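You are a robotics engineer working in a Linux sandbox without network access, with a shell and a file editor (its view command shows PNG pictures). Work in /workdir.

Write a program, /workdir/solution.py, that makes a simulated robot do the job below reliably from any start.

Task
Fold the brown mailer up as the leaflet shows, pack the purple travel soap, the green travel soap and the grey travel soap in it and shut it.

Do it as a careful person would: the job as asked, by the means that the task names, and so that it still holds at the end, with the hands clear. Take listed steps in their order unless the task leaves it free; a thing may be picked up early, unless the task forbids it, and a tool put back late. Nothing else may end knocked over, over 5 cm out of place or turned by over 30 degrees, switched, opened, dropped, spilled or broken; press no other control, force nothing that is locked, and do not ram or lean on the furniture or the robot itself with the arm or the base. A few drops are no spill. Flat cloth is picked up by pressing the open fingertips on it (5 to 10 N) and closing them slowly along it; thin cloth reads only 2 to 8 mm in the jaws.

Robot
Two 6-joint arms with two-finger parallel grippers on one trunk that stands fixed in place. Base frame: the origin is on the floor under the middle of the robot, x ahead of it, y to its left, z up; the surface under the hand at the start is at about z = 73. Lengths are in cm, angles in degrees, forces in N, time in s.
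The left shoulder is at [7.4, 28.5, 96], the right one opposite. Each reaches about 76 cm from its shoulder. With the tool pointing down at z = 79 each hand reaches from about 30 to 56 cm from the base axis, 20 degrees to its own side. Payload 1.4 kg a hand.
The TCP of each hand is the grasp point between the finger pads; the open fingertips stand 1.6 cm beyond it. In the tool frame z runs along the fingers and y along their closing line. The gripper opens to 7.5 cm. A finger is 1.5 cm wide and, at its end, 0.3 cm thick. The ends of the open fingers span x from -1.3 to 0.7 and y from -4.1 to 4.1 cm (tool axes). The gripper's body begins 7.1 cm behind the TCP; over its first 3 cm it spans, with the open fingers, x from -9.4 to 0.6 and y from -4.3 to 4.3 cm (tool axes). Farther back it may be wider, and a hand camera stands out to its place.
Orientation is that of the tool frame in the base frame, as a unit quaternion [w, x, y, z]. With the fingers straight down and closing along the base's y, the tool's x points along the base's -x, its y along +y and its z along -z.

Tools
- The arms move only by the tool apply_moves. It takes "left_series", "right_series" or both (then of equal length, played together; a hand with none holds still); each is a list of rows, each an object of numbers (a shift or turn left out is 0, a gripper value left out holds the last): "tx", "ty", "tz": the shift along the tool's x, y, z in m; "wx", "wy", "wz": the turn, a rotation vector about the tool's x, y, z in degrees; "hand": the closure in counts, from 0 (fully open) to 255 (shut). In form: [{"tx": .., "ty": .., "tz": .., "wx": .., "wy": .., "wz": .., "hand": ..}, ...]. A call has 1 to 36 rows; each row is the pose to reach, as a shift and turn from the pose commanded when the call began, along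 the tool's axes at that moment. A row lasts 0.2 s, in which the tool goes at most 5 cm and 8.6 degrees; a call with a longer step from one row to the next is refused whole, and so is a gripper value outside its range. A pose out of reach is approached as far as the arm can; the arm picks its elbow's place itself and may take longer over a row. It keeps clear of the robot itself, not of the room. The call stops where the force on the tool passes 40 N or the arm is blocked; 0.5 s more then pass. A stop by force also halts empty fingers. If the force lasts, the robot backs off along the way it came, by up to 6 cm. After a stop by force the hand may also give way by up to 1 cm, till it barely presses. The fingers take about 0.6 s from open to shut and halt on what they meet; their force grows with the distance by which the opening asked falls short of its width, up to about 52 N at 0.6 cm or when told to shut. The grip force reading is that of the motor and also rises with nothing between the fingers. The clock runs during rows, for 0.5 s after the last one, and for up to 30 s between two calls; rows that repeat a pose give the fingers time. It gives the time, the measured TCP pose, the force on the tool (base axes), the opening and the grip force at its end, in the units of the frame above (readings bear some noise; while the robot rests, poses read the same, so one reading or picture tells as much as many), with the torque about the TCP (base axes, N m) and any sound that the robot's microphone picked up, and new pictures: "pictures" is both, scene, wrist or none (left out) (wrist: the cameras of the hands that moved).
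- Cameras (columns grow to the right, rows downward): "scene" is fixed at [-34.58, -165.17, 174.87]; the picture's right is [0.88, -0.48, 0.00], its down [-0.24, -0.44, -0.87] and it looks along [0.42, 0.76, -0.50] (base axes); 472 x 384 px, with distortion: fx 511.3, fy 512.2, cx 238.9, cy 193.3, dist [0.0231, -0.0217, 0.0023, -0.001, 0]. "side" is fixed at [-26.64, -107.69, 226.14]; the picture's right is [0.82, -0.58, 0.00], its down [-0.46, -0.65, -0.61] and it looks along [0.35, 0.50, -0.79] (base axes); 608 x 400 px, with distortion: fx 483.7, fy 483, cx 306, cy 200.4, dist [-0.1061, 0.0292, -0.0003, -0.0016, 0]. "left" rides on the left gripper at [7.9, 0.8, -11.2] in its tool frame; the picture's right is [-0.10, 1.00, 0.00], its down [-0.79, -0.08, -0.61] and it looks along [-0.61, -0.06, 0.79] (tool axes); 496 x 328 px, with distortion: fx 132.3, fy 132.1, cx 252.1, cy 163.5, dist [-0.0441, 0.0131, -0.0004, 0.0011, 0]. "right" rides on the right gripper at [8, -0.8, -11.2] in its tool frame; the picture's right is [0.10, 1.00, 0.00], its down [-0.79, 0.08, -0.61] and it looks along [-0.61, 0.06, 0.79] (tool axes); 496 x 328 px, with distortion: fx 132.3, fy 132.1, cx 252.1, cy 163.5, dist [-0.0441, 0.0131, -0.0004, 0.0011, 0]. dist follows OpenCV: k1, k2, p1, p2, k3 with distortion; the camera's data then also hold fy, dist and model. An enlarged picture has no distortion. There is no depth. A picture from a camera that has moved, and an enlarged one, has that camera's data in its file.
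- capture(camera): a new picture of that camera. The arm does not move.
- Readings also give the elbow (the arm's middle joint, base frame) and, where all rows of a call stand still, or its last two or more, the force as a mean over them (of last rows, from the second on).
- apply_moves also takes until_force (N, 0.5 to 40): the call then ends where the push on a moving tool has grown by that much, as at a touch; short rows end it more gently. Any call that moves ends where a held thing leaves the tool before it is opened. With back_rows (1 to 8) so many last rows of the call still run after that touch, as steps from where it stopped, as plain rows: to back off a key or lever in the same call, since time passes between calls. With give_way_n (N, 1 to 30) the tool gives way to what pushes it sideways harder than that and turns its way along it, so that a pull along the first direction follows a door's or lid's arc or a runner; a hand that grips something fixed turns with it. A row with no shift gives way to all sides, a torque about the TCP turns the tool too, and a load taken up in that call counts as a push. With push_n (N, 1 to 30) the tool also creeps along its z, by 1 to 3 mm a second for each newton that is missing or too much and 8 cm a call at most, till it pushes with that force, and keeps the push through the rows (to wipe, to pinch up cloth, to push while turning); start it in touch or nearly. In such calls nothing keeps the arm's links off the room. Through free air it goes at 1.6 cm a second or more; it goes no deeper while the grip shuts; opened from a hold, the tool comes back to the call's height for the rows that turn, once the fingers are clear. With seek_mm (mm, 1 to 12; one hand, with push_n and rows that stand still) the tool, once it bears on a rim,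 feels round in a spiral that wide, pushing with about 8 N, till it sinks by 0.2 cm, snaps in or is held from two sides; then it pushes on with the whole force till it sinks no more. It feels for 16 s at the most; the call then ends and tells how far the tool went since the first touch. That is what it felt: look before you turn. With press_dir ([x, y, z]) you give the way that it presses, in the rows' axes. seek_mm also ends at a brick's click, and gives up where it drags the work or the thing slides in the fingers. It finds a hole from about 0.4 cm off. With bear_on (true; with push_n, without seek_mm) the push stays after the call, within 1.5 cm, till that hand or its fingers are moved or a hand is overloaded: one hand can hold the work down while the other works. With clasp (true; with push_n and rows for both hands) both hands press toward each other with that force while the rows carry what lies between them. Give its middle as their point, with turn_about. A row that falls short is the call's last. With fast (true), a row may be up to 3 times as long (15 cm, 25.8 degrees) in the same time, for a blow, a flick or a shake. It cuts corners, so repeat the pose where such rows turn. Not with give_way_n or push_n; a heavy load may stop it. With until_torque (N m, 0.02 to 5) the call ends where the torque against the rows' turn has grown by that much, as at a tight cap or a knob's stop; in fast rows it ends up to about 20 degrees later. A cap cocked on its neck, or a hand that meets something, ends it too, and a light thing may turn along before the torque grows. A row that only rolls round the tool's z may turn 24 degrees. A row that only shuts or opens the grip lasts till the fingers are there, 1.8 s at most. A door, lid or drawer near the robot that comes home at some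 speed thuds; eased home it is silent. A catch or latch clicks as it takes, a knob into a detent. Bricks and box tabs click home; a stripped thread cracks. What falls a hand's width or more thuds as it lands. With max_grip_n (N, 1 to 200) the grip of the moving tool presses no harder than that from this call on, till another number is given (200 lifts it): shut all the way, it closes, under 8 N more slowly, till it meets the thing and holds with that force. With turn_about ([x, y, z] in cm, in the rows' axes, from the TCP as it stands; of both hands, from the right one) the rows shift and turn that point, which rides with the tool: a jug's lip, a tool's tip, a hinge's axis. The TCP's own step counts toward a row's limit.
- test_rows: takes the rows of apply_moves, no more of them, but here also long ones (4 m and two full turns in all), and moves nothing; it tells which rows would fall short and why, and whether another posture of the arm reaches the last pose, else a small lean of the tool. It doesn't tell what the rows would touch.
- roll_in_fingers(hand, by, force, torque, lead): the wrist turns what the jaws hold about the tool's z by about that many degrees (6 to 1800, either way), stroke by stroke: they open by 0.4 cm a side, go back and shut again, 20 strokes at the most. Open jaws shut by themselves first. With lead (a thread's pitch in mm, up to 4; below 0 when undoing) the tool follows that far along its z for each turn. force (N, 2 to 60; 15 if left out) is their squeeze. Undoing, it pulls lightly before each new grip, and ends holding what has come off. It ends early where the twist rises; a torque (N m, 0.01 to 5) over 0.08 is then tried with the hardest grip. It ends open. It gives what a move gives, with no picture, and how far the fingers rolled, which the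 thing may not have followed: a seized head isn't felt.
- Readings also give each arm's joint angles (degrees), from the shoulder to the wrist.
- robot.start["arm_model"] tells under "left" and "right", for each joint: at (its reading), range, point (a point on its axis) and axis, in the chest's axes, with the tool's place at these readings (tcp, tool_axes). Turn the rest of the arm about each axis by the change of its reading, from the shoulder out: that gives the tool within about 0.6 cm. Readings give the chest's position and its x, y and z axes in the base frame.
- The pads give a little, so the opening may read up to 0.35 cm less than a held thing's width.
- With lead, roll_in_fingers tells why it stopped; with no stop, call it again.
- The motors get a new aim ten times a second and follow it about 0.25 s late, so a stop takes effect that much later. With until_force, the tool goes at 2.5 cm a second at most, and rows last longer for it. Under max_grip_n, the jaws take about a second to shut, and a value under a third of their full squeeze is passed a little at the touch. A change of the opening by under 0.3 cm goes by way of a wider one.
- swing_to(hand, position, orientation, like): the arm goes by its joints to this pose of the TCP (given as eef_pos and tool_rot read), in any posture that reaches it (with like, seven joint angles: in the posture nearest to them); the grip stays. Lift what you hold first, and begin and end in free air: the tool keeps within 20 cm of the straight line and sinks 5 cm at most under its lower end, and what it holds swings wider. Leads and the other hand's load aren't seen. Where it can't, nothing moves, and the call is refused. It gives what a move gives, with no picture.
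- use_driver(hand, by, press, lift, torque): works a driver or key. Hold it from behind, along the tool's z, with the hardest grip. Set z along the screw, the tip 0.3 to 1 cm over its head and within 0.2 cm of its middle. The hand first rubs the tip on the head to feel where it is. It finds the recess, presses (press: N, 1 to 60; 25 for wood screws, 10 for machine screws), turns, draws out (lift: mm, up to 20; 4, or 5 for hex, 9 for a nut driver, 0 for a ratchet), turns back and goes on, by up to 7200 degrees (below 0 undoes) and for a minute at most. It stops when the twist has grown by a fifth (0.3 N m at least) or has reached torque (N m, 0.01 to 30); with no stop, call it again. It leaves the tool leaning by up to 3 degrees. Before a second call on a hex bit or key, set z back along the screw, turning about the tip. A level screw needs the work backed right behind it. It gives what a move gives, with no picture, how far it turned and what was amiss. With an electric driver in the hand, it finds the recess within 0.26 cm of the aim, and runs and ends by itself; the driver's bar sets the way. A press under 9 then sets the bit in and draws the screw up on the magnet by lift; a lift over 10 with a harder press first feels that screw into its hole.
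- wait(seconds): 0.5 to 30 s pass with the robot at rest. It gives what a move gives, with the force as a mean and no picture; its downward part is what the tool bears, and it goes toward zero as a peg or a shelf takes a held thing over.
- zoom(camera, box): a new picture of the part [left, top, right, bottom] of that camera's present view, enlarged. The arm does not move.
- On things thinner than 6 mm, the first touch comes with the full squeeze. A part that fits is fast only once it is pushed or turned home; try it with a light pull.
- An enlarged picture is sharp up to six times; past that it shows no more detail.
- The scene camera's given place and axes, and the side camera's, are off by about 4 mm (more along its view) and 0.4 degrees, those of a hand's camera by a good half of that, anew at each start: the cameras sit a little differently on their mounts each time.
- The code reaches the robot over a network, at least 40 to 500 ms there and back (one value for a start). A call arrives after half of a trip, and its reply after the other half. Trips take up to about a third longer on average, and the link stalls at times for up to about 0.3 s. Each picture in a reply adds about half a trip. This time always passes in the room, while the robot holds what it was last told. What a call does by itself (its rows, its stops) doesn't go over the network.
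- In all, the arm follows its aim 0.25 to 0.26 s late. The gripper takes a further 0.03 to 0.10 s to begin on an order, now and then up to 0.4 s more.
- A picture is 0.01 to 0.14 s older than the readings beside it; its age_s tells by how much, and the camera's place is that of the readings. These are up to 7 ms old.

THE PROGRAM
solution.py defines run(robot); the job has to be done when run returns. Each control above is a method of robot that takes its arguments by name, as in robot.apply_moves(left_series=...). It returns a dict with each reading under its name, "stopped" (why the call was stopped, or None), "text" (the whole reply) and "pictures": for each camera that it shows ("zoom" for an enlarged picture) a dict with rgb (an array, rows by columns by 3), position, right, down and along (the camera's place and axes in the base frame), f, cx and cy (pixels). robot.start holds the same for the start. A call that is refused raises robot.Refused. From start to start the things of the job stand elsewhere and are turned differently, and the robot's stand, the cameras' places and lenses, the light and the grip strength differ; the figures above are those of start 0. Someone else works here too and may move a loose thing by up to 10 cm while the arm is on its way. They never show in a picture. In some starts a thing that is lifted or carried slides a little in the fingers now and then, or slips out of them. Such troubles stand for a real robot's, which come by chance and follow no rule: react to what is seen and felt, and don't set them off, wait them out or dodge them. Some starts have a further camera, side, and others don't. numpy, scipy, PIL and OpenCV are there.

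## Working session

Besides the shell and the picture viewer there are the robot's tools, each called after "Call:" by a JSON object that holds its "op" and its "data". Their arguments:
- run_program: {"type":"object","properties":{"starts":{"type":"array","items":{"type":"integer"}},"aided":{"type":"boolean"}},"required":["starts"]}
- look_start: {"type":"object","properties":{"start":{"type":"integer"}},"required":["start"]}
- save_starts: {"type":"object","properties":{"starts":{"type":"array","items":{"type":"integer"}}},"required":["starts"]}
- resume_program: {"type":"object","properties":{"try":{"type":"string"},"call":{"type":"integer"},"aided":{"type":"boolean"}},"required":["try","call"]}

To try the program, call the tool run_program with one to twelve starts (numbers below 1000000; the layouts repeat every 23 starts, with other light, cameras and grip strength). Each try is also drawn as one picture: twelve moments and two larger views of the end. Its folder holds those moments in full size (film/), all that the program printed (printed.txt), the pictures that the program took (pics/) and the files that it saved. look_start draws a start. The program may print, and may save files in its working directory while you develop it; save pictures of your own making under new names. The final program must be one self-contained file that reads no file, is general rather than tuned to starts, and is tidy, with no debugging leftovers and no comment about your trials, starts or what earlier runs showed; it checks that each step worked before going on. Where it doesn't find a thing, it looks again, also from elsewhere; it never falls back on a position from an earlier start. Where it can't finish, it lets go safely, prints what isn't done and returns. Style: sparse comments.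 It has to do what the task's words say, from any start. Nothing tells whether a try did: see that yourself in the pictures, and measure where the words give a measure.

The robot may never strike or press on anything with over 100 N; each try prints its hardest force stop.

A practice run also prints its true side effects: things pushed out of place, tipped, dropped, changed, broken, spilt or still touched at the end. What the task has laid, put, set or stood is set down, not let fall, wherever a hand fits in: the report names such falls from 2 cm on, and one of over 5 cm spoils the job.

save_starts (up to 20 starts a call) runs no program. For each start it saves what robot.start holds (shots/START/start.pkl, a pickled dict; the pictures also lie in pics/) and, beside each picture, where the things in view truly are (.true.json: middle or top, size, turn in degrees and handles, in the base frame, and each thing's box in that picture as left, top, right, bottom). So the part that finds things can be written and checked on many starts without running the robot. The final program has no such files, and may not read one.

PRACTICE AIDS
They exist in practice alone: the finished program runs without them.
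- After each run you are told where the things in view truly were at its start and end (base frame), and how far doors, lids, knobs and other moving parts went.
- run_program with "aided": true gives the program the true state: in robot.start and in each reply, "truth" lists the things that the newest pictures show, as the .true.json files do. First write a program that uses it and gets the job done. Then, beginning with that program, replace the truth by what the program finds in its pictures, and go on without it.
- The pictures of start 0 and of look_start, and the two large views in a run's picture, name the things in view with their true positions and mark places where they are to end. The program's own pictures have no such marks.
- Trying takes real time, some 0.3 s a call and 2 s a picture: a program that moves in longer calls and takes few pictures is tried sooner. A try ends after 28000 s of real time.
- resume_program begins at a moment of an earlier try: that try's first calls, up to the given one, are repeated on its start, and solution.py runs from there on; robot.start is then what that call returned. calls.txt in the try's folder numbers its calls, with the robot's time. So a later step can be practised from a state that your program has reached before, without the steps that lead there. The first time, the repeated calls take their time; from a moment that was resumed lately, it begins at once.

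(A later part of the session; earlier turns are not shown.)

```bash
cd /workdir; ls; wc -l src/*.py; cat digest.sh; cat logs.sh; cat fz.py
```

```text
006_start11.cal
006_start9.cal
b.txt
brief.sh
build.py
cal.py
cal2.py
cal3.py
data.py
design.py
digest.sh
dry.py
dry2.py
dry2b.py
ed.py
final.py
fitk.py
fz.py
g1.py
g10.py
g2.py
g3.py
g4.py
g5.py
g6.py
g7.py
g8.py
g9.py
lay.py
logs.sh
montage.py
opt.py
pics
runs
shots
show.sh
solution.py
src
src_078
src_092
src_102
start0
t_cmd.py
t_ear.py
t_ik.py
t_near.py
t_over.py
t_ph1.py
t_pry.py
t_ridge.py
t_route.py
t_scan.py
t_sight.py
t_sq.py
tab.py
tab2.py
tools.py
v.png
v2.png
v3.png
   173 src/a_core.py
    75 src/b_model.py
    53 src/c_shape.py
    63 src/c_vis0.py
   310 src/d_sight.py
    68 src/d_table.py
   272 src/e_motion.py
   246 src/e_slide.py
   318 src/f_fold.py
   220 src/g_lid.py
   282 src/h_job.py
    49 src/x_dev.py
    96 src/x_lab.py
    38 src/x_pry.py
  2263 total
#!/bin/bash
n=${R:-$(ls /workdir/runs | sort | tail -1 | cut -c1-3)}
for d in /workdir/runs/${n}_start${S:-*}; do python3 - $d <<'PY'
import sys,re,os
d=sys.argv[1];print('===',d);out=''
for l in open(d+'/log.txt').read().replace('\n      tip',' tip').split('\n'):
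    l=re.sub(' +',' ',l.replace("'",'').replace(': ',' ')).strip()
    if l.startswith('== next'): p=l.split();out+='\n%s@%s:'%(p[2],p[3])
    elif l.startswith('look'):
        m=re.match(r'look (\d+) \[ ?(\S+) (\S+) ?\] (\S+) true (.*?) (\d\.\d\d) (.*)',l)
        a=re.findall(r'(\w+) (-?\d+)/(\S+)',m[7]);t=re.findall(r'-?[\d.]+',m[5])
        e=' E%.1f'%(((float(t[0])-float(m[2]))**2+(float(t[1])-float(m[3]))**2)**.5) if t else ''
        out+=' [%s%s %s %s]'%(m[6],e if e>' E0.6' else '',m[4],' '.join('%s%s%s'%({'front':'f','back':'b'}.get(k,k),v,'/'+w if w!='?' and abs(int(v)-int(w))>3 else '') for k,v,w in a if not(k.startswith('ear_f') and 'ears' not in out.split('\n')[-1][:4]) and (abs(int(v))>2)))
    elif l.startswith('soap'): p=l.split();out+=' %s(%s)'%(p[2],p[4])
    elif l.startswith('!'):
        if 'click' in l and 'stopped' not in l: out+=' click%d'%l.count('click')
        elif 'left the tool' in l: out+=' lost@'+l.split()[1]
        else: out+='\n   '+l[:200]+'\n'
    elif l.startswith(('TROUBLE','GIVEN','DONE')): out+='\n   '+l[:260]+'\n'
    elif l.startswith('#') and ' tip ' in l: out+=' {%s}'%' '.join(k[0]+v for k,v in re.findall(r'(tuck|lid) (\d+)',l))
print(out);print(open(d+'/printed.txt').read()[-600:])
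PY
done
#!/bin/bash
n=${R:-$(ls /workdir/runs | sort | tail -1 | cut -c1-3)}
for d in /workdir/runs/${n}_start${S:-*}; do echo "=== $d"; sed -e ':a;N;$!ba;s/\n      tip/ tip/g' $d/log.txt | sed -E "s/'//g; s/  +/ /g; s/: / /g; s/np.float64//g; s/\[ /[/g;s/ \]/]/g;s/apply_moves //" | grep -E "${G:-.}" | cut -c1-${C:-200} | tail -${N:-40}; tail -${P:-8} $d/printed.txt; done
import sys,re,ast
d,h,a,b=sys.argv[1],sys.argv[2],int(sys.argv[3]),int(sys.argv[4])
clicks={int(l.split()[1]):l.count('click') for l in open('runs/'+d+'/log.txt') if l.strip().startswith('!')}
out=[]
for l in open('runs/'+d+'/forces.txt'):
    n=int(l.split()[0])
    if a<=n<=b:
        t=[ast.literal_eval(x) for x in re.findall(r"\('[lr]'.*?\]\)",l)][h=='r']
        out.append('%d:%s w%.2f g%d%s'%(n,','.join('%d'%round(v) for v in t[1]),t[2],t[3],'*'*clicks.get(n,0)))
print(d,' | '.join(out))
```

```bash
cd /workdir; cat src/g_lid.py
```

```text
from f_fold import *


class Closer(Folder):
    """Packs the mailer and shuts it."""

    def soap_grasp(self, side, soap, flips=(1, -1)):
        """The upright grasp on a soap at that pose that leaves the arm most room, or None."""
        clearances = self.room_check(side, OPEN)
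        grasps = [soap @ tip_at([0, 0, -0.25], axes([-0.17 * flip, 0, -1], [flip, 0, 0]), np.array([-1, 0, 1.5])) for flip in flips]
        rooms = [min(clearances(pose(h * UP) @ T)[[0, 2]].min() for h in (0, 8)) for T in grasps]
        return grasps[np.argmax(rooms)] if max(rooms) > 1.2 else None

    def holds_soap(self, side):
        return abs(self.width(side) - SOAP[1] + 0.15) < 0.5

    def pick(self, kind):
        """Tells whether the soap is now in the hand."""
        side = self.soap_side(kind)
        self.travel(side, pose(7 * UP) @ self.soap_grasp(side, self.soaps[kind]), OPEN)
        if self.look_at_soap(side, kind) > 2:
            return False
        grasp = self.soap_grasp(side, self.soaps[kind])
        if grasp is None or gap(grasp, self.where(side))[1] > 25:
            return False
        self.move(side, [self.aim(side, pose(h * UP) @ grasp) for h in (3.5, 0)])
        self.jaws(side, 0, grip=20)
        if not self.holds_soap(side):
            self.jaws(side, OPEN)
            self.move(side, [self.aim(side, pose(7 * UP) @ grasp)])
            return False
        self.carrying = self.soaps.pop(kind)
        return True

    def set_down(self, side, goal):
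        if not (self.holds_soap(side) and self.move(side, [self.aim(side, pose(-0.2 * UP) @ goal)]) and self.holds_soap(side)):
            raise Trouble('a soap slipped')
        self.mark('placed', side)
        self.carrying = None
        self.jaws(side, 5.8)

    def pack(self, kind):
        """Carries a soap low over the table, lifts it over the side wall and sets it on the others."""
        side = self.soap_side(kind)
        if not self.pick(kind):
            return
        grasp, under = self.where(side), [F[2, 3] + SOAP[2] for F in self.packed if abs(F[0, 3]) < 7]
        place = pose([0, 0.3, max(under, default=CARD + SOAP[2] / 2)])
        try:
            goal = self.soap_grasp(side, self.sight.box @ place)
            if goal is None:
                raise Trouble('the mailer is out of reach')
            above = pose((10.7 - place[2, 3]) * UP) @ goal
            self.move(side, [self.aim(side, pose(3 * UP) @ grasp)], speed=2)
            beside = pose([0, 20 * OUTWARD[side], -6.8]) @ above
            if self.holds_soap(side) and self.room_check(side, SOAP[1])(beside).min() > 0.8:
                self.travel(side, beside)
            if self.holds_soap(side):
                self.travel(side, above)
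                self.settle(side, above, 0.25)
            self.set_down(side, goal)
        except Trouble:
            self.soaps[kind] = self.carrying
            if self.holds_soap(side):
                self.put_back(side, kind, grasp)
                raise
            self.find_fallen(side, kind)
            return
        self.packed.append(place)
        self.move(side, [self.aim(side, above)], speed=2.5)

    def put_back(self, side, kind, grasp):
        soap = self.soaps.pop(kind)
        try:
            self.travel(side, pose(3 * UP) @ grasp)
            self.set_down(side, grasp)
        finally:
            self.soaps[kind], self.carrying = soap, None

    def find_fallen(self, side, kind):
        """After a slip: the soap lies in the mailer or somewhere on the table."""
        self.carrying, T = None, self.where(side)
        self.move(side, [self.aim(side, pose(max(1, TABLE + 14 - T[2, 3]) * UP) @ T)], speed=2.5)
        self.jaws(side, OPEN)
        views, floor = [self.capture(side)], hull(apply(self.sight.box, [[x, y, 0] for x in (-7, 7) for y in (-3, 3)]))
        inner, score = max((find_soap(views, kind, floor, TABLE + CARD + n * SOAP[2]) for n in range(len(self.packed) + 1)),
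                           key=lambda found: found[1])
        outer, other_score = find_soap(views, kind, disc(T[:3, 3], 16))
        if score > max(SURE - 0.1, other_score - 0.1):
            del self.soaps[kind]
            self.packed.append(inv(self.sight.box) @ inner)
        else:
            self.soaps[kind] = outer if other_score > SURE else self.seek_soap(side, kind)
        self.note('fallen', kind, score, other_score)

    def panel(self, name, **angles):
        return self.sight.box @ panel_frames({**self.sight.angles, **angles})[name]

    def fold_wing(self, k, peak=171, dwell=0):
        """One finger leads the wing round; the other stays behind the lid, and the jaws press the fold."""
        side, lid, m = SIDE_OF[k], self.panel('lid'), np.array([k, 1, 1])
        z = rot([0, 1, 0], -15) @ [-np.cos(0.35), -np.sin(0.35), 0]
        R = axes(m * z, m * (rot([0, 1, 0], -15) @ [np.sin(0.35), -np.cos(0.35), 0]))
        front = np.sign(R[2, 1])

        def stage(angle, load, d=4.4, off=0.35, room=0.8):
            c, s = np.cos(np.radians(angle)), np.sin(np.radians(angle))
            point = m * [9.22 + d * c + off * s, 18.6, CARD / 2 + d * s - off * c]
            opening = max(0, (point - m * [9.22, 18.6, 0]) @ R[:, 1] * front - 0.15 + room)
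            T = lid @ tip_at(point, R, TIP + [0, front * (opening / 2 + 0.15), 0])
            return T, lid[:3, :3] @ (m * [-s, 0, c]) * load, opening

        def run(stages):
            self.press(side, [s[:2] for s in stages], openings=[s[2] for s in stages])

        self.travel(side, stage(0, 0, 8.5, 2.2)[0], 0)
        run([stage(0, 0, 4.4, 2.2), stage(0, 0)] + [stage(a, 0.6 + a / 60) for a in range(15, 61, 15)])
        run([stage(a, 0.6 + a / 60) for a in range(75, 106, 15)] + [stage(120, 2.6, 5), stage(135, 2.6, 5.5)])
        run([(T, self.push(k, [-2, 0, 0]), w) for T, _, w in (stage(150, 0, 5.2, 0.15, 0.3), stage(peak, 0, 5, 0.15, 0))])
        if dwell:
            self.wait(dwell)
        run([stage(a, 0, 5) for a in (140, 120, 100, 80)] + [stage(50, 0, 7)])
        self.mark('off', side)
        self.sight.angles['wing' + LETTER[k]] = 90

    def crease_tuck(self, k, peak):
        """Pinches the tuck and turns it down."""
        side, start = SIDE_OF[k], max(30, self.sight.angles['tuck'] + 10)

        def pinch(angle, d=3.5, behind=0):
            F = self.panel('tuck', tuck=angle)
            return F @ tip_at([k * 2, 23.18 + d, CARD / 2 - behind], axes([-0.8 * k, -1, 0], [k, 0, 0]))

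        behind = (start - self.sight.angles['tuck']) / 15
        self.travel(side, pinch(start, 8, behind), OPEN)
        self.move(side, [self.aim(side, pinch(start, 3.5, behind))])
        self.move(side, [self.aim(side, pinch(start, 3.5, b)) for b in (behind / 2, 0)], [3, 0], 0.3, 20)
        self.move(side, [self.aim(side, pinch(a), -4 * u * self.panel('lid')[:3, 1]) for a, u in np.linspace([start, 0], [peak, 1], 8)])
        self.wait(7)
        self.mark('peak', side)
        rest = 0.62 * (peak - 14)
        self.move(side, [self.aim(side, pinch(a)) for a in np.linspace(peak, rest, 5)])
        self.jaws(side, 4)
        self.move(side, [self.aim(side, pinch(rest, 10))])
        self.sight.angles['tuck'] = rest
        self.mark('off', side)

    def astride(self, k, point, dip, finger, opening):
        """The jaws astride the fold between lid and tuck, with the front (-1) or rear (1) fingertip at the point."""
        R = axes(slant(90, dip) - [0.7 * k, 0, 0], [k, 0, 0])
        tip = TIP + [0, finger * np.sign(R[1, 1]) * opening / 2, 0]
        return self.sight.box @ tip_at(point, R, tip), tip

    def lid_frames(self, rise, tuck=0):
        return panel_frames({**self.sight.angles, 'lid': 180 - self.sight.angles['back'] - rise, 'tuck': tuck})

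    def squeeze_tuck(self, k):
        """The front finger presses the tuck in, with the lid giving way, till both lie between the jaws. Tells whether they do."""
        side, extra, way = SIDE_OF[k], 0.0, []

        def stage(rise, tuck, opening, lift=0):
            F = self.lid_frames(rise, tuck)['tuck']
            for dip in range(84, 55, -4):
                T, tip = self.astride(k, apply(F, [0, 28.0, -lift]), dip, -1, opening)
                if self.elbow_room(side, T) > 1.5:
                    break
            return T, tip, self.sight.box[:3, :3] @ F[:3, 2]

        rise, rest = 180 - self.sight.angles['back'] - self.sight.angles['lid'], self.sight.angles['tuck']
        low = np.clip(rise - 78 + rest, 70, 80)
        above = stage(rise, rest, OPEN, 2)[0]
        self.travel(side, above, OPEN)
        self.move(side, [self.aim(side, stage(rise, rest, OPEN)[0])], speed=1.0)
        for share, tuck, opening in ((0.4, 0.7 * rest + 24, OPEN), (0.8, 0.4 * rest + 48, OPEN), (1, 88, OPEN), (1, 104, 6.8), (0.9, 120, 4.5)):
            T, tip, normal = stage(rise + share * (low - rise), tuck, opening)
            way.append(T)
            for _ in range(3):
                self.move(side, [self.aim(side, T, normal * (min(4.5, (tuck - rest) / 12) + extra), tip)], opening, 1.0, 200)
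                lag, more = self.lag_behind(side, T, tip, normal)
                extra = np.clip(extra + np.clip(more, -1.5, 1.5), -2, 3)
                self.note('lag', round(lag, 2), 'extra', round(extra, 1))
                self.mark('squeeze %d' % tuck, side, tip)
                if lag < 0.7:
                    break
            if lag > 1.5:
                self.move(side, [self.aim(side, T) for T in way[::-1] + [above]], OPEN, 1.0)
                return False
        return True

    def lower_lid(self, k):
        """Leads the squeezed fold down till the tuck is behind the front wall, lets it go there and presses the lid home."""
        side, extra = SIDE_OF[k], 0.0

        def run(*stages, press=0):
            nonlocal extra
            commands = []
            for rise, dip, opening in stages:
                F = self.lid_frames(rise)['lid']
                T, tip = self.astride(k, apply(F, [0, 19.9, 0]), dip, 1, opening)
                normal = self.sight.box[:3, :3] @ F[:3, 2]
                commands.append(self.aim(side, T, normal * (np.interp(rise, [30, 90], [3, 0.5]) + extra + press), tip))
            self.move(side, commands, [s[2] for s in stages], 1.0)
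            lag, more = self.lag_behind(side, T, tip, normal)
            extra = np.clip(extra + np.clip(more, -1.5, 1.5), -2, 6)
            self.note('lag', round(lag, 2), 'extra', round(extra, 1))
            self.mark(str(stages[-1]), side)
            return lag

        for rise, slack in ((65, 1), (50, 1), (40, 1), (31, 0.35)):
            for _ in range(4):
                if run((rise, rise + 16, 4.5)) < slack:
                    break
        self.sight.angles['back'] = 91
        run((28, 60, 4.4), (26, 70, 4.8), (24, 70, 6), (22, 70, OPEN))
        run((15, 66, OPEN), (8, 63, OPEN), (0, 60, OPEN), press=1)
        run((0, 60, OPEN), press=4)
        self.wait(15)
        T = self.where(side)
        self.move(side, [self.aim(side, pose(h * UP) @ T) for h in (0, 2, 7)])
        self.sight.angles.update(lid=90, tuck=90)
```

```bash
cd /workdir; R=103 ./digest.sh | cut -c1-900
```

```text
=== /workdir/runs/103_start48

survey@0:
lay_out@11: grey(0.4) grey(0.3) purple(3.9) purple(5.9) purple(0.2) purple(0.2) [0.95 -68 ] [0.96 -116 ] [0.96 -116 ] [0.96 -157 ] [0.95 -157 ] [0.95 -167 ]
start_front@83: [0.91 -167 ] [0.83 -173 f32]
raise_back@122: [0.68 -173 f25 b81]
raise_front@156: [0.67 -173 f56 b79] [0.80 -173 f85 b80]
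ears_left@200: [0.85 -91 f89 b77] [0.83 -90 f89 b76 ear_fL83/90] [0.84 -90 f90 b65 ear_fL83/90 ear_bL84] [0.88 -90 f86 b65 ear_fL83/90]
ears_right@234: [0.88 -91 f90 b64 ear_fL83/90] [0.83 -90 f90 b65 ear_fR83/90 ear_fL83/90] [0.82 -90 f90 b66 ear_fR83/90 ear_bR88 ear_fL83/90]
outer_right@263: [0.76 -89 f83 b66 outerR43] [0.80 -89 f78 b66]
outer_left@280: [0.80 -89 f89 b67] [0.80 -90 f82 b67 outerL43] [0.80 -91 f79 b67]
lock_sides@306: {} [0.68 -92 f78 b89] {} {} {} [0.56 -89 f80 b89 topL80/66 innerL100/107] {} {} {} {} [0.82 -87 f81 b89 topL80/64 innerL100/116] {} {} {} {} [0.82 -86 f90 b82 topL80/70 innerL100/110] {} {} [0.74 -85 f86 b85 topL80/66 innerL100/106] {} [0.81 -85 f86 b90 topL80/66 innerL100/106] {} {} {} {} [0.84 -84 f86 b85 topL80/70 innerL100/110] {} {} [0.80 -83 f86 b85 topL80/66 innerL100/106] {} [0.81 -83 f86 b89 topL80/66 innerL100/106] {} {} {} {} [0.82 -82 f87 b86 topL80/70 innerL100/110] {} {} {} {}
   ! 429 apply_moves right hand out of reach, approached as far as the arm can row 4 (row 4 the arm would meet the other arm; short by 1.0 cm and 0.0 degrees)
 [0.82 -82 f90 b82 topL80/69 innerL100/111] {} {} [0.71 -82 f87 b87 topL80/66 innerL100/106] {} [0.75 -82 f87 b90 topL80/66 innerL100/106] {} {} {} {} [0.78 -81 f87 b87 topL80/70 innerL100/110] {} {} {} {} {}
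   TROUBLE lock_sides 478 Trouble(the left wall did not lock) [lock_sides, lock_left]
 [0.77 -81 f86 b79 outerR39 outerL52] {} [0.76 -81 f86 b83 ear_bL90/84] {} {} {} [0.73 -81 f87 b83 topL80/69] {} [0.73 -81 f87 b88 topL80/69] {} {} click2 {} {} [0.79 -81 f87 b89] {} {} {} {}
   ! 543 apply_moves right hand out of reach, approached as far as the arm can row 3 (row 3 the arm would meet the other arm; short by 0.3 cm and 0.0 degrees)
 [0.81 -81 f90 b89] {} {} {} {} {} click2 {} {} {} {} {} {} {} {} [0.93 -81 f87 b89 outerR89 outerL90]
pack_soaps@581: purple(0.8) green(3.7) green(0.8) green(0.7) green(0.8) lost@611 green(0.4) grey(0.5) [0.90 -81 f88 b88]
fold_wings@645: [0.87 -90 f90 b87] [0.90 -92 f88 b91 wingR28] [0.87 -92 f91 b91] [0.87 -91 f88 b92 wingR95] [0.80 -89 f89 b91] [0.89 -89 f88 b92 wingL89]
fold_tuck@714:
   ! 719 apply_moves right hand out of reach, approached as far as the arm can row 19 (row 19 the arm would meet the robots body; short by 1.1 cm and 2.0 degrees)
 [0.89 -86 f90 b91 tuck12]
   ! 732 apply_moves right hand out of reach, approached as far as the arm can row 10 (row 10 the arm would meet the robots body; short by 1.1 cm and 2.0 degrees)

   ! 736 apply_moves heard thud, thud

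   TROUBLE fold_tuck 743 Trouble(the mailer does not look as it should) [fold_tuck, insist, measure, look2, look, look]

   ! 747 apply_moves right hand out of reach, approached as far as the arm can row 9 (row 9 joint 4 at its end (1 is at the shoulder); short by 2.0 cm and 2.0 degrees)

   ! 748 apply_moves right hand out of reach, approached as far as the arm can row 1 (row 1 joint 4 at its end (1 is at the shoulder); short by 1.3 cm and 1.0 degrees)

   TROUBLE fold_tuck 759 Trouble(the mailer does not look as it should) [recover, measure, look2, look, look]

   TROUBLE fold_tuck 773 Trouble(the mailer does not look as it should) [recover, measure, look2, look, look]

   TROUBLE fold_tuck 787 Trouble(the mailer does not look as it should) [recover, measure, look2, look, look]

   GIVEN UP Trouble(the mailer does not look as it should)


=== /workdir/runs/103_start50

survey@0:
lay_out@11: purple(0.6) purple(0.7) grey(0.4) grey(0.2) [0.97 -100 ] [0.91 -148 ] [0.94 -148 ] [0.91 -160 ] [0.94 -160 ] [0.95 -164 ] [0.93 -164 ] [0.93 -167 ]
start_front@81: [0.92 -166 ] [0.80 -170 f30]
raise_back@117: [0.64 -169 f23 b81]
raise_front@151: [0.61 -169 f58 b79] [0.77 -169 f85 b80]
ears_left@196: [0.87 -90 f91 b77] [0.88 -90 f90 b76 ear_fL83/92] [0.85 -90 f90 b65 ear_fL83/92 ear_bL79] [0.93 -89 f85 b65 ear_fL83/92]
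ears_right@230: [0.92 E0.7 -91 f91 b65 ear_fL83/92] [0.91 -91 f90 b66 ear_fR83/89 ear_fL83/92] [0.91 -90 f90 b63 ear_fR83/89 ear_bR86/82 ear_fL83/92]
outer_right@259: [0.84 -90 f83 b64 outerR41] [0.86 -89 f80 b65]
outer_left@276: [0.85 -89 f89 b66] [0.88 -90 f82 b65 outerL40] [0.85 -91 f81 b65]
lock_sides@302: {} [0.85 -91 f78 b89] {} {} {} [0.84 -92 f82 b90 topL80/73] {} {} {} {} [0.85 -93 f82 b90 topL80/72 innerL100/108] {} click2 {} {} {} [0.86 -93 f90 b89] {} {} {} {} {} click2 {} {} {} {} {} {} {} {} [0.96 -94 f87 b90 outerR89 outerL90]
pack_soaps@386: purple(0.6) green(0.6) green(0.2) green(0.3) grey(0.4) [0.94 -93 f87 b88]
fold_wings@439: [0.94 -91 f89 b87] [0.96 -89 f87 b88 wingR94] [0.80 -88 f88 b87] [0.95 -91 f87 b86 wingL86]
fold_tuck@485: [0.94 -91 f88 b87 tuck53]
shut@498: {t66} {t77 l7} {t95 l11} {t107 l10} {t120 l2} {t123 l14} {t125 l29} {t122 l50} {t117 l64} {t106 l66} {t88 l92} {t88 l92} [0.95 -91 f88 b91 lid86 tuck87]
   DONE 533 880.0


=== /workdir/runs/103_start51

survey@0:
lay_out@11: purple(0.8) purple(1.0) green(1.0) green(0.8) [0.94 -104 ] [0.90 -151 ] [0.93 -151 ] [0.93 -170 ]
start_front@59: [0.91 E0.7 -170 ] [0.88 E0.8 -170 ] [0.93 E0.9 -170 ] [0.75 E0.8 -172 f36]
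raise_back@123: [0.84 E0.8 -171 f28 b80]
raise_front@157: [0.76 E0.8 -171 f57 b79] [0.90 E1.0 -172 f85 b80]
ears_left@199: [0.93 E0.9 -90 f91 b77] [0.93 E0.9 -90 f91 b77 ear_fL90/96] [0.93 E0.8 -90 f90 b66 ear_fL90/96 ear_bL79] [0.95 E0.9 -90 f84 b66 ear_fL90/96]
ears_right@233: [0.87 E0.9 -89 f91 b66 ear_fL90/96] [0.93 E0.9 -90 f90 b67 ear_fR84 ear_fL90/96] [0.92 E0.9 -90 f91 b65 ear_bR82 ear_fL90/96]
outer_right@262: [0.86 E0.9 -88 f83 b66 outerR39] [0.88 E0.8 -87 f81 b66]
outer_left@279: [0.94 E0.9 -90 f90 b67] [0.88 E0.8 -91 f82 b67 outerL40] [0.90 E0.8 -91 f82 b67]
lock_sides@305: {} [0.83 E1.0 -94 f82 b89] {} {} {} [0.85 E1.0 -95 f84 b91 ear_bR82/87 topL80/74] {} {} {} {} [0.93 E0.9 -95 f80 b91 topL80/70 innerL100/110] {} {} {} {} [0.89 E0.9 -95 f90 b90] {} {} [0.92 E1.1 -94 f83 b80 ear_bR83/91] {} [0.94 E1.0 -94 f78 b90 ear_bR83/90 topL80/75] {} {} click2 {} {} [0.92 E0.8 -94 f77 b87] {} {} {} {} [0.91 E0.8 -94 f90 b86] {} {} {} {} {} click2 {} {} {} {} {} {} {} {} [0.94 E0.9 -94 f87 b87 outerR89 outerL90]
pack_soaps@436: purple(0.7) green(1.2) green(0.4) green(0.2) grey(1.4) grey(0.5) grey(0.4) [0.93 E0.9 -94 f87 b86]
fold_wings@497: [0.91 E0.9 -92 f88 b86] [0.93 E0.9 -89 f87 b87 wingR90] [0.91 E0.8 -89 f88 b86] [0.92 E0.9 -91 f87 b87 wingL86]
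fold_tuck@543: [0.92 E1.0 -91 f87 b87 tuck54]
shut@556: {t67} {t78 l5} {t94 l11} {t105 l10} {t120 l8} {t120 l17} {t124 l31} {t120 l48} {t115 l63} lost@578 {t105 l68} {t88 l92} {t88 l92} [0.92 E0.8 -91 f87 b91 lid86 tuck87]
   DONE 592 1025.1


=== /workdir/runs/103_start53

survey@0:
lay_out@11: purple(0.9) purple(0.5) grey(0.6) grey(0.6) [0.96 E1.5 -115 ] [0.96 E1.4 -164 ] [0.95 E1.4 -164 ] [0.94 E1.5 -167 ]
start_front@59: [0.91 E1.4 -167 ] [0.83 E1.4 -166 f38]
raise_back@93: [0.65 E1.4 -165 f30 b78]
raise_front@127: [0.66 E1.5 -165 f57 b78] [0.85 E1.4 -166 f84 b78]
ears_left@169: [0.90 E1.3 -90 f93 b76] [0.86 E1.4 -91 f93 b75 ear_fL83/94] [0.87 E1.4 -90 f93 b66 ear_fL83/94 ear_bL85] [0.88 E1.4 -90 f85 b66 ear_fL83/94]
ears_right@203: [0.91 E1.4 -90 f92 b66 ear_fL83/94] [0.85 E1.6 -90 f92 b66 ear_fR87/93 ear_fL83/94] [0.83 E1.5 -90 f92 b64 ear_fR87/93 ear_bR84 ear_fL83/94]
outer_right@232: [0.78 E1.6 -89 f84 b64 outerR41] [0.77 E1.5 -87 f79 b65]
outer_left@249: [0.77 E1.4 -90 f91 b66] [0.83 E1.4 -92 f82 b66 outerL40] [0.83 E1.4 -92 f80 b66]
lock_sides@275: {} [0.78 E1.5 -93 f81 b89 ear_bR84/90] {} {} {} [0.82 E1.6 -93 f82 b91 ear_bR84/90 topL80/71] {} {} {} {} [0.86 E1.5 -93 f83 b90 topL80/70 innerL100/110] {} click2 {} {} {} [0.82 E1.5 -93 f90 b89] {} {} {} {} {} click2 {} {} {} {} {} {} {} {} [0.88 E1.5 -94 f87 b89 outerR89 outerL90]
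pack_soaps@359: purple(0.7) green(1.8) green(0.3) green(0.1) grey(0.3) [0.88 E1.4 -94 f88 b88]
fold_wings@410: [0.82 E1.5 -92 f89 b87]
   ! 428 apply_moves left hand out of reach, approached as far as the arm can row 1 (row 1 the arm cant take that pose from this posture; short by 0.0 cm and 4.0 degrees)
 [0.90 E1.4 -89 f88 b89 wingR93] [0.87 E1.5 -89 f89 b88]
   ! 452 apply_moves right hand out of reach, approached as far as the arm can row 1 (row 1 the arm cant take that pose from this posture; short by 0.0 cm and 5.0 degrees)
 [0.87 E1.4 -91 f88 b89 wingL90]
fold_tuck@459: [0.89 E1.5 -91 f90 b89 tuck53]
shut@472: {t65} {t76 l4} {t93 l8} {t102 l7} {t115 l6} {t117 l15} {t115 l16} {t110 l43} {t108 l56} {t106 l67} {t106 l66} {t89 l90} {t88 l92} [0.83 E1.4 -91 f88 b91 lid86 tuck87]
   DONE 509 1010.6


=== /workdir/runs/103_start54

survey@0:
lay_out@11: grey(0.1) grey(0.4) [0.91 150 ] [0.85 -176 ] [0.88 -176 ] [0.90 -166 ]
start_front@49: [0.91 -166 ] [0.82 -166 f40]
raise_back@85: [0.65 -165 f30 b81]
raise_front@119: [0.62 -165 f57 b79] [0.78 -165 f86 b79]
ears_left@162: [0.90 -90 f92 b78] [0.91 -90 f91 b77 ear_fL83/93] [0.90 -90 f91 b66 ear_fL83/93 ear_bL86] [0.93 -90 f85 b67 ear_fL83/93]
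ears_right@196: [0.92 -90 f91 b66 ear_fL83/93] [0.89 -90 f90 b66 ear_fR87 ear_fL83/93] [0.84 -90 f90 b64 ear_bR83 ear_fL83/93]
outer_right@225: [0.84 -89 f83 b64 outerR41] [0.85 -89 f80 b65]
outer_left@242: [0.90 -89 f89 b66] [0.89 -91 f82 b66 outerL41] [0.90 -92 f82 b66]
lock_sides@268: {} [0.86 -92 f83 b89 ear_bR83/90] {} {} {} [0.81 -92 f83 b89 ear_bR83/90 topL80/74] {} {} {} {} [0.95 -93 f83 b89 topL80/73 innerL100/107] {} click2 {} {} {} [0.94 -92 f90 b89] {} {} {} {} {} {} {} {}
   ! 337 apply_moves stopped in row 1 (right hand) the force on the tool passed its limit at 40 N (the readings are from after the stop); the commanded pose is now the measured one
 {} {} {} {} {} click2 {} {} {} {} {} {} {} {} [0.94 -93 f86 b88 outerR89 outerL90]
pack_soaps@369: purple(0.5) green(0.2) green(0.7) green(0.5) grey(2.6) grey(0.2) grey(0.5) grey(0.0) [0.94 -94 f86 b87]
fold_wings@431: [0.92 -92 f89 b86] [0.93 -90 f88 b87 wingR90] [0.88 -89 f89 b86] [0.93 -91 f88 b87 wingL88]
fold_tuck@477: [0.94 -90 f89 b87 tuck35]
   ! 494 apply_moves right hand out of reach, approached as far as the arm can row 15 (row 15 the arm would meet the robots body; short by 0.6 cm and 1.0 degrees)
 [0.92 -96 f89 b84 tuck48]
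shut@502: {t67 l6} {t81 l11} {t103 l14} {t114 l12} {t127 l7} {t125 l13} {t130 l26} {t128 l42} {t125 l60} {t108 l59} {t88 l92} {t88 l92} [0.82 -96 f88 b91 lid86/92 tuck89]
   DONE 538 1000.9


=== /workdir/runs/103_start56

survey@0:
lay_out@11: green(0.2) green(0.4) grey(0.8) grey(0.4) [0.95 -69 ] [0.96 -115 ] [0.95 -115 ] [0.94 -165 ] [0.92 -165 ] [0.91 -169 ]
start_front@74: [0.90 -169 ] [0.83 -172 f34]
raise_back@110: [0.69 -172 f28 b81]
raise_front@144: [0.76 -172 f55 b80] [0.85 -172 f85 b81]
ears_left@187: [0.90 -90 f91 b79] [0.92 -89 f90 b78 ear_fL83/89] [0.88 -90 f90 b67 ear_fL83/89 ear_bL81] [0.91 -90 f86 b67 ear_fL83/89]
ears_right@221: [0.90 -91 f90 b67 ear_fL83/89] [0.90 -91 f90 b67 ear_fR83/88 ear_fL83/89] [0.88 -90 f90 b66 ear_bR86/80 ear_fL83/89]
outer_right@250: [0.81 -89 f83 b66 outerR41 ear_bR86/80] [0.83 -88 f81 b67 ear_bR86/80]
outer_left@267: [0.79 -90 f89 b68 ear_bR86/80] [0.78 -91 f82 b68 ear_bR86/80 outerL41] [0.79 -92 f81 b68 ear_bR86/80]
lock_sides@293: {} [0.76 -93 f80 b89] {} {} {} [0.80 -90 f81 b88 ear_bR86/93 topL80/67 innerL100/108] {} {} {} {} [0.82 -89 f81 b89 topL80/70 innerL100/111] {} click2 {} {} {} [0.82 -89 f90 b88] {} {} {} {} {} click2 {} {} {} {} {} {} {} {} [0.92 E0.7 -89 f88 b89 outerR90 outerL90]
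pack_soaps@377: purple(0.4) green(3.7) green(1.0) green(0.3) green(0.2) grey(0.9) grey(1.1) grey(1.0) grey(0.3) grey(0.1) grey(0.2) [0.92 -89 f87 b87]
fold_wings@445: [0.88 -92 f89 b86]
   ! 463 apply_moves left hand out of reach, approached as far as the arm can row 1 (row 1 the arm cant take that pose from this posture; short by 0.0 cm and 3.0 degrees)
 [0.94 -90 f88 b87 wingR90] [0.87 -89 f88 b87] [0.92 E0.7 -91 f88 b87 wingL87]
fold_tuck@493: [0.94 -91 f88 b87 tuck53]
shut@506: {t67} {t79 l6} {t97 l10} {t108 l8} {t119 l6} {t122 l14} {t125 l29} {t118 l50} {t111 l68} lost@528 {t105 l68} {t88 l92} {t88 l92} [0.95 -92 f88 b91 lid86 tuck88]
   DONE 542 1130.7


=== /workdir/runs/103_start57

survey@0:
lay_out@11: purple(0.3) purple(0.5) grey(0.4) grey(0.4) green(0.6) green(0.3) [0.93 -99 ] [0.92 E0.7 -146 ] [0.95 E0.7 -146 ] [0.91 -170 ]
start_front@67: [0.92 -170 ] [0.82 -170 f39]
raise_back@103: [0.67 E0.7 -169 f30 b79]
raise_front@137: [0.69 E0.7 -169 f55 b79] [0.82 -169 f84 b79]
ears_left@179: [0.89 -91 f91 b77] [0.85 E0.7 -90 f92 b77 ear_fL83/93] [0.82 E0.8 -90 f92 b66 ear_fL83/93 ear_bL86]
   ! 207 apply_moves right hand out of reach, approached as far as the arm can row 1 (row 1 the arm cant take that pose from this posture; short by 0.0 cm and 5.0 degrees)
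 [0.88 E0.7 -90 f85 b66]
ears_right@214: [0.84 E0.7 -90 f91 b66 ear_fL83/93] [0.86 E0.8 -90 f91 b66 ear_fR84 ear_fL83/93] [0.86 -90 f91 b66 ear_bR85 ear_fL83/93]
outer_right@244: [0.75 E0.8 -89 f83 b66 outerR40] [0.74 E0.8 -88 f78 b67]
outer_left@261: [0.79 E0.7 -89 f90 b67] [0.74 E0.7 -90 f82 b67 outerL41] [0.77 E0.8 -91 f81 b67]
lock_sides@287: {} [0.74 E0.8 -92 f81 b89] {} {} {} [0.74 E0.7 -89 f82 b89 ear_bR85/93 topL80/73] {} {} {} {} [0.77 E0.8 -89 f82 b89 topL80/73 innerL100/107] {} click2 {} {} {} [0.78 E0.7 -89 f90 b89] {} {} {} {} click2 {} {} {} {} {} {} {} {} {} [0.92 -89 f88 b89 outerR89 outerL90]
pack_soaps@371: purple(0.3) purple(0.5) purple(0.2) purple(0.6) purple(0.0) purple(0.6) purple(0.0) purple(0.6) purple(0.0) purple(0.5) purple(0.0) purple(0.5) purple(0.1) purple(0.5) purple(0.1) purple(0.5) purple(0.1) purple(0.5) purple(0.0) purple(0.1) purple(0.5) purple(0.1) purple(0.5) purple(0.1) purple(0.5) purple(0.0) purple(0.1) purple(0.5) purple(0.0) purple(0.5)
   TROUBLE pack_soaps 464 Trouble(the soaps could not be packed) [pack_soaps]
 [0.92 -89 f88 b89] purple(0.4) purple(0.2) purple(0.5) purple(0.0) purple(0.5) purple(0.0) purple(0.5) purple(0.0) purple(0.5) purple(0.0) purple(0.2) purple(0.5) purple(0.0) purple(0.5) purple(0.1) purple(0.5) purple(0.1) purple(0.5) purple(0.1) purple(0.6) purple(0.1) purple(0.6) purple(0.0) purple(0.1) purple(0.6) purple(0.0) purple(0.6) purple(0.0) purple(0.6)
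   TROUBLE pack_soaps 564 Trouble(the soaps could not be packed) [pack_soaps]
 [0.90 -89 f89 b89] purple(0.1) purple(0.6) purple(0.0) purple(0.6) purple(0.0) purple(0.6) purple(0.0) purple(0.6) purple(0.0) purple(0.6) purple(0.0) purple(0.1) purple(0.6) purple(0.0) purple(0.6) purple(0.1) purple(0.6) purple(0.0) purple(0.0) purple(0.6) purple(0.0) purple(0.6) purple(0.0) purple(0.6) purple(0.0) purple(0.7) purple(0.0) purple(0.6) purple(0.0) purple(0.6)
   TROUBLE pack_soaps 673 Trouble(the soaps could not be packed) [pack_soaps]
 [0.91 -89 f88 b89] purple(0.2) purple(0.7) purple(0.1) purple(0.7) purple(0.0) purple(0.7) purple(0.1) purple(0.7) purple(0.0) purple(0.6) purple(0.0) purple(0.6) purple(0.0) purple(0.7) purple(0.1) purple(0.6) purple(0.0) purple(0.7) purple(0.1) purple(0.6) purple(0.0) purple(0.6) purple(0.0) purple(0.7) purple(0.1) purple(0.6) purple(0.0) purple(0.6) purple(0.0) purple(0.6) purple(0.0) purple(0.8)
   TROUBLE pack_soaps 784 Trouble(the soaps could not be packed) [pack_soaps]

   GIVEN UP Trouble(the soaps could not be packed)


=== /workdir/runs/103_start59

survey@0:
lay_out@11: purple(0.4) purple(0.5) grey(0.4) grey(0.3) green(0.5) green(0.5) [0.92 E1.1 -125 ] [0.92 E0.9 -162 ] [0.91 E1.0 -162 ] [0.90 E1.0 -170 ]
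start_front@63: [0.92 E0.7 -170 ] [0.79 E0.9 -171 f38]
raise_back@98: [0.67 E0.9 -170 f30 b81]
raise_front@132: [0.71 E0.8 -170 f55 b80] [0.87 E0.9 -172 f83 b79]
ears_left@173: [0.86 E0.8 -90 f89 b79] [0.85 E0.7 -90 f89 b78 ear_fL90/95] [0.82 E0.7 -89 f89 b67 ear_fL90/95 ear_bL85] [0.87 E0.7 -89 f83 b67 ear_fL90/95]
ears_right@207: [0.90 -90 f90 b67 ear_fL90/95] [0.87 E0.7 -90 f90 b67 ear_fR83/88 ear_fL90/95] [0.87 E0.7 -89 f91 b66 ear_bR88 ear_fL90/95]
outer_right@236: [0.81 E0.7 -87 f83 b66 outerR40] [0.82 E0.7 -87 f79 b67]
outer_left@253: [0.82 E0.8 -89 f89 b68] [0.79 E0.9 -90 f83 b67 outerL41] [0.79 E0.9 -91 f80 b68]
lock_sides@279: {} [0.80 E0.8 -93 f80 b90] {} {} {} [0.83 E0.8 -89 f79 b91 ear_bR88/94 topL80/66 innerL100/107] {} {} {} {} [0.86 E0.8 -87 f80 b91 topL80/63 innerL100/117] {} click2 {} {} {} [0.86 E1.0 -86 f90 b90] {} {} {} {} {} {} {} {} click2 {} {} {} {} {} [0.90 E0.8 -86 f85 b89 outerR89 outerL90]
pack_soaps@363: purple(0.7) green(0.4) green(0.7) green(0.2) grey(0.3) [0.91 E0.9 -86 f86 b88]
fold_wings@414: [0.80 E0.8 -91 f88 b87] [0.93 E0.7 -89 f87 b89 wingR90] [0.87 E0.9 -89 f88 b88] [0.92 E0.8 -90 f87 b90 wingL87]
fold_tuck@460: [0.91 E0.7 -88 f88 b90 tuck35]
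   ! 477 apply_moves right hand out of reach, approached as far as the arm can row 17 (row 17 the arm would meet the robots body; short by 0.4 cm and 1.0 degrees)
 [0.91 E0.9 -94 f87 b84 tuck46]
shut@485: {t65 l7} {t79 l13} {t100 l17} {t113 l15} {t125 l8} {t124 l15} {t128 l26} {t128 l41} {t123 l59} lost@508 {t104 l69} {t88 l92} {t88 l92} [0.88 E0.9 -94 f87 b90 lid86/92 tuck85]
   DONE 522 914.1


=== /workdir/runs/103_start60

survey@0:
lay_out@11: green(0.5) green(0.5) purple(0.4) purple(0.3) [0.94 -85 ] [0.92 -140 ] [0.91 -140 ] [0.95 -159 ] [0.95 -159 ] [0.93 -167 ]
start_front@73: [0.92 -167 ] [0.80 -172 f29]
raise_back@109: [0.85 -172 f23 b79]
raise_front@143: [0.72 -172 f57 b78] [0.86 -172 f85 b78]
ears_left@188: [0.85 -90 f91 b77] [0.86 -90 f90 b76 ear_fL87] [0.86 -90 f90 b65 ear_bL84] [0.93 -90 f86 b66]
ears_right@222: [0.93 -91 f90 b65] [0.90 -91 f89 b65 ear_fR84/88] [0.93 -90 f90 b65 ear_bR85/80]
outer_right@251: [0.86 -89 f83 b65 outerR41] [0.85 -88 f80 b66]
outer_left@268: [0.86 -90 f89 b67 lid-13/-8] [0.84 -91 f82 b67 outerL41] [0.85 -91 f82 b67]
lock_sides@294: {} [0.84 -92 f82 b89] {} {} {} [0.83 -93 f82 b90 topL80/70] {} {} {} {} [0.84 -95 f82 b90 topL80/71 innerL100/109] {} click2 {} {} {} [0.81 -95 f89 b89] {} {} lost@351 lost@352 {} click2 {} {} {} {} {} {} {} {} {} {} [0.91 -96 f87 b91/87 lid-15/-9 outerR89 outerL91]
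pack_soaps@380: green(0.6) purple(3.8) purple(0.7) purple(0.4) purple(0.1) grey(0.3) [0.92 -95 f87 b90]
fold_wings@433: [0.85 -91 f87 b90/86] [0.89 -89 f87 b90 wingR91] [0.85 -89 f88 b88] [0.92 -91 f87 b88 wingL89]
fold_tuck@479: [0.88 -91 f87 b86 tuck50]
shut@492: {t69} {t79 l10} {t98 l13} {t110 l11} {t123 l8} {t121 l13} {t123 l30} {t122 l45} {t114 l65} lost@514 {t105 l67} {t88 l92} {t88 l92} [0.92 -91 f87 b91 lid85 tuck87]
   DONE 528 1017.0


=== /workdir/runs/103_start61

survey@0:
lay_out@11: purple(0.6) purple(0.7) grey(0.5) grey(0.5) [0.96 -125 ] [0.94 -154 ] [0.93 -154 ] [0.93 -162 ] [0.92 -162 ] [0.93 -165 ] [0.93 -165 ] [0.92 -167 ]
start_front@84: [0.90 -167 ] [0.93 -167 ] [0.90 -167 ] [0.83 -171 f32]
raise_back@141: [0.70 -170 f28 b81]
raise_front@175: [0.75 -170 f60 b79] [0.87 -170 f86 b80]
ears_left@219: [0.91 -90 f90 b78] [0.94 -90 f89 b78 ear_fL83/94] [0.93 -90 f90 b66 ear_fL83/94 ear_bL89] [0.92 -90 f87 b66 ear_fL83/94]
ears_right@253: [0.94 -90 f90 b66 ear_fL83/94] [0.91 -90 f89 b66 ear_fR83/88 ear_fL83/94] [0.91 -90 f90 b66 ear_fR83/88 ear_bR92/84 ear_fL83/94]
outer_right@282: [0.81 -89 f83 b66 outerR41 ear_bR92/84] [0.80 -88 f79 b67 ear_bR92/84]
outer_left@299: [0.76 -89 f89 b68 ear_bR92/84] [0.84 -90 f82 b67 ear_bR92/84 outerL41] [0.83 -90 f81 b68 ear_bR92/84]
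lock_sides@325: {} [0.78 -90 f78 b89] {} {} {} [0.84 -88 f81 b89 topL80/75] {} {} {} {} [0.84 -87 f81 b89 ear_bR92/85 topL80/70 innerL100/110] {} click2 {} {} {} [0.89 -87 f90 b88 ear_bR92/84] {} {} {} {} {} click2 {} {} {} {} {} {} {} {} [0.94 -86 f87 b88 outerR89 outerL90]
pack_soaps@409: purple(0.2) green(0.6) grey(3.5) grey(0.1) [0.93 -87 f88 b88]
fold_wings@458: [0.92 -91 f88 b88] [0.95 -90 f88 b90 wingR90] [0.89 -89 f88 b90] [0.96 -90 f88 b90 wingL87]
fold_tuck@504: [0.90 -87 f88 b91 tuck36]
   ! 521 apply_moves right hand out of reach, approached as far as the arm can row 18 (row 18 the arm would meet the robots body; short by 0.8 cm and 1.0 degrees)
 [0.92 -96 f88 b85 tuck51]
shut@529: {t68 l6} {t81 l12} {t101 l14} {t113 l12} {t127 l7} {t125 l14} {t130 l26} {t130 l40} {t124 l59} lost@552 {t106 l65} {t88 l92} {t88 l92} [0.89 -97 f88 b91 lid86/92 tuck85]
   DONE 566 962.2
```

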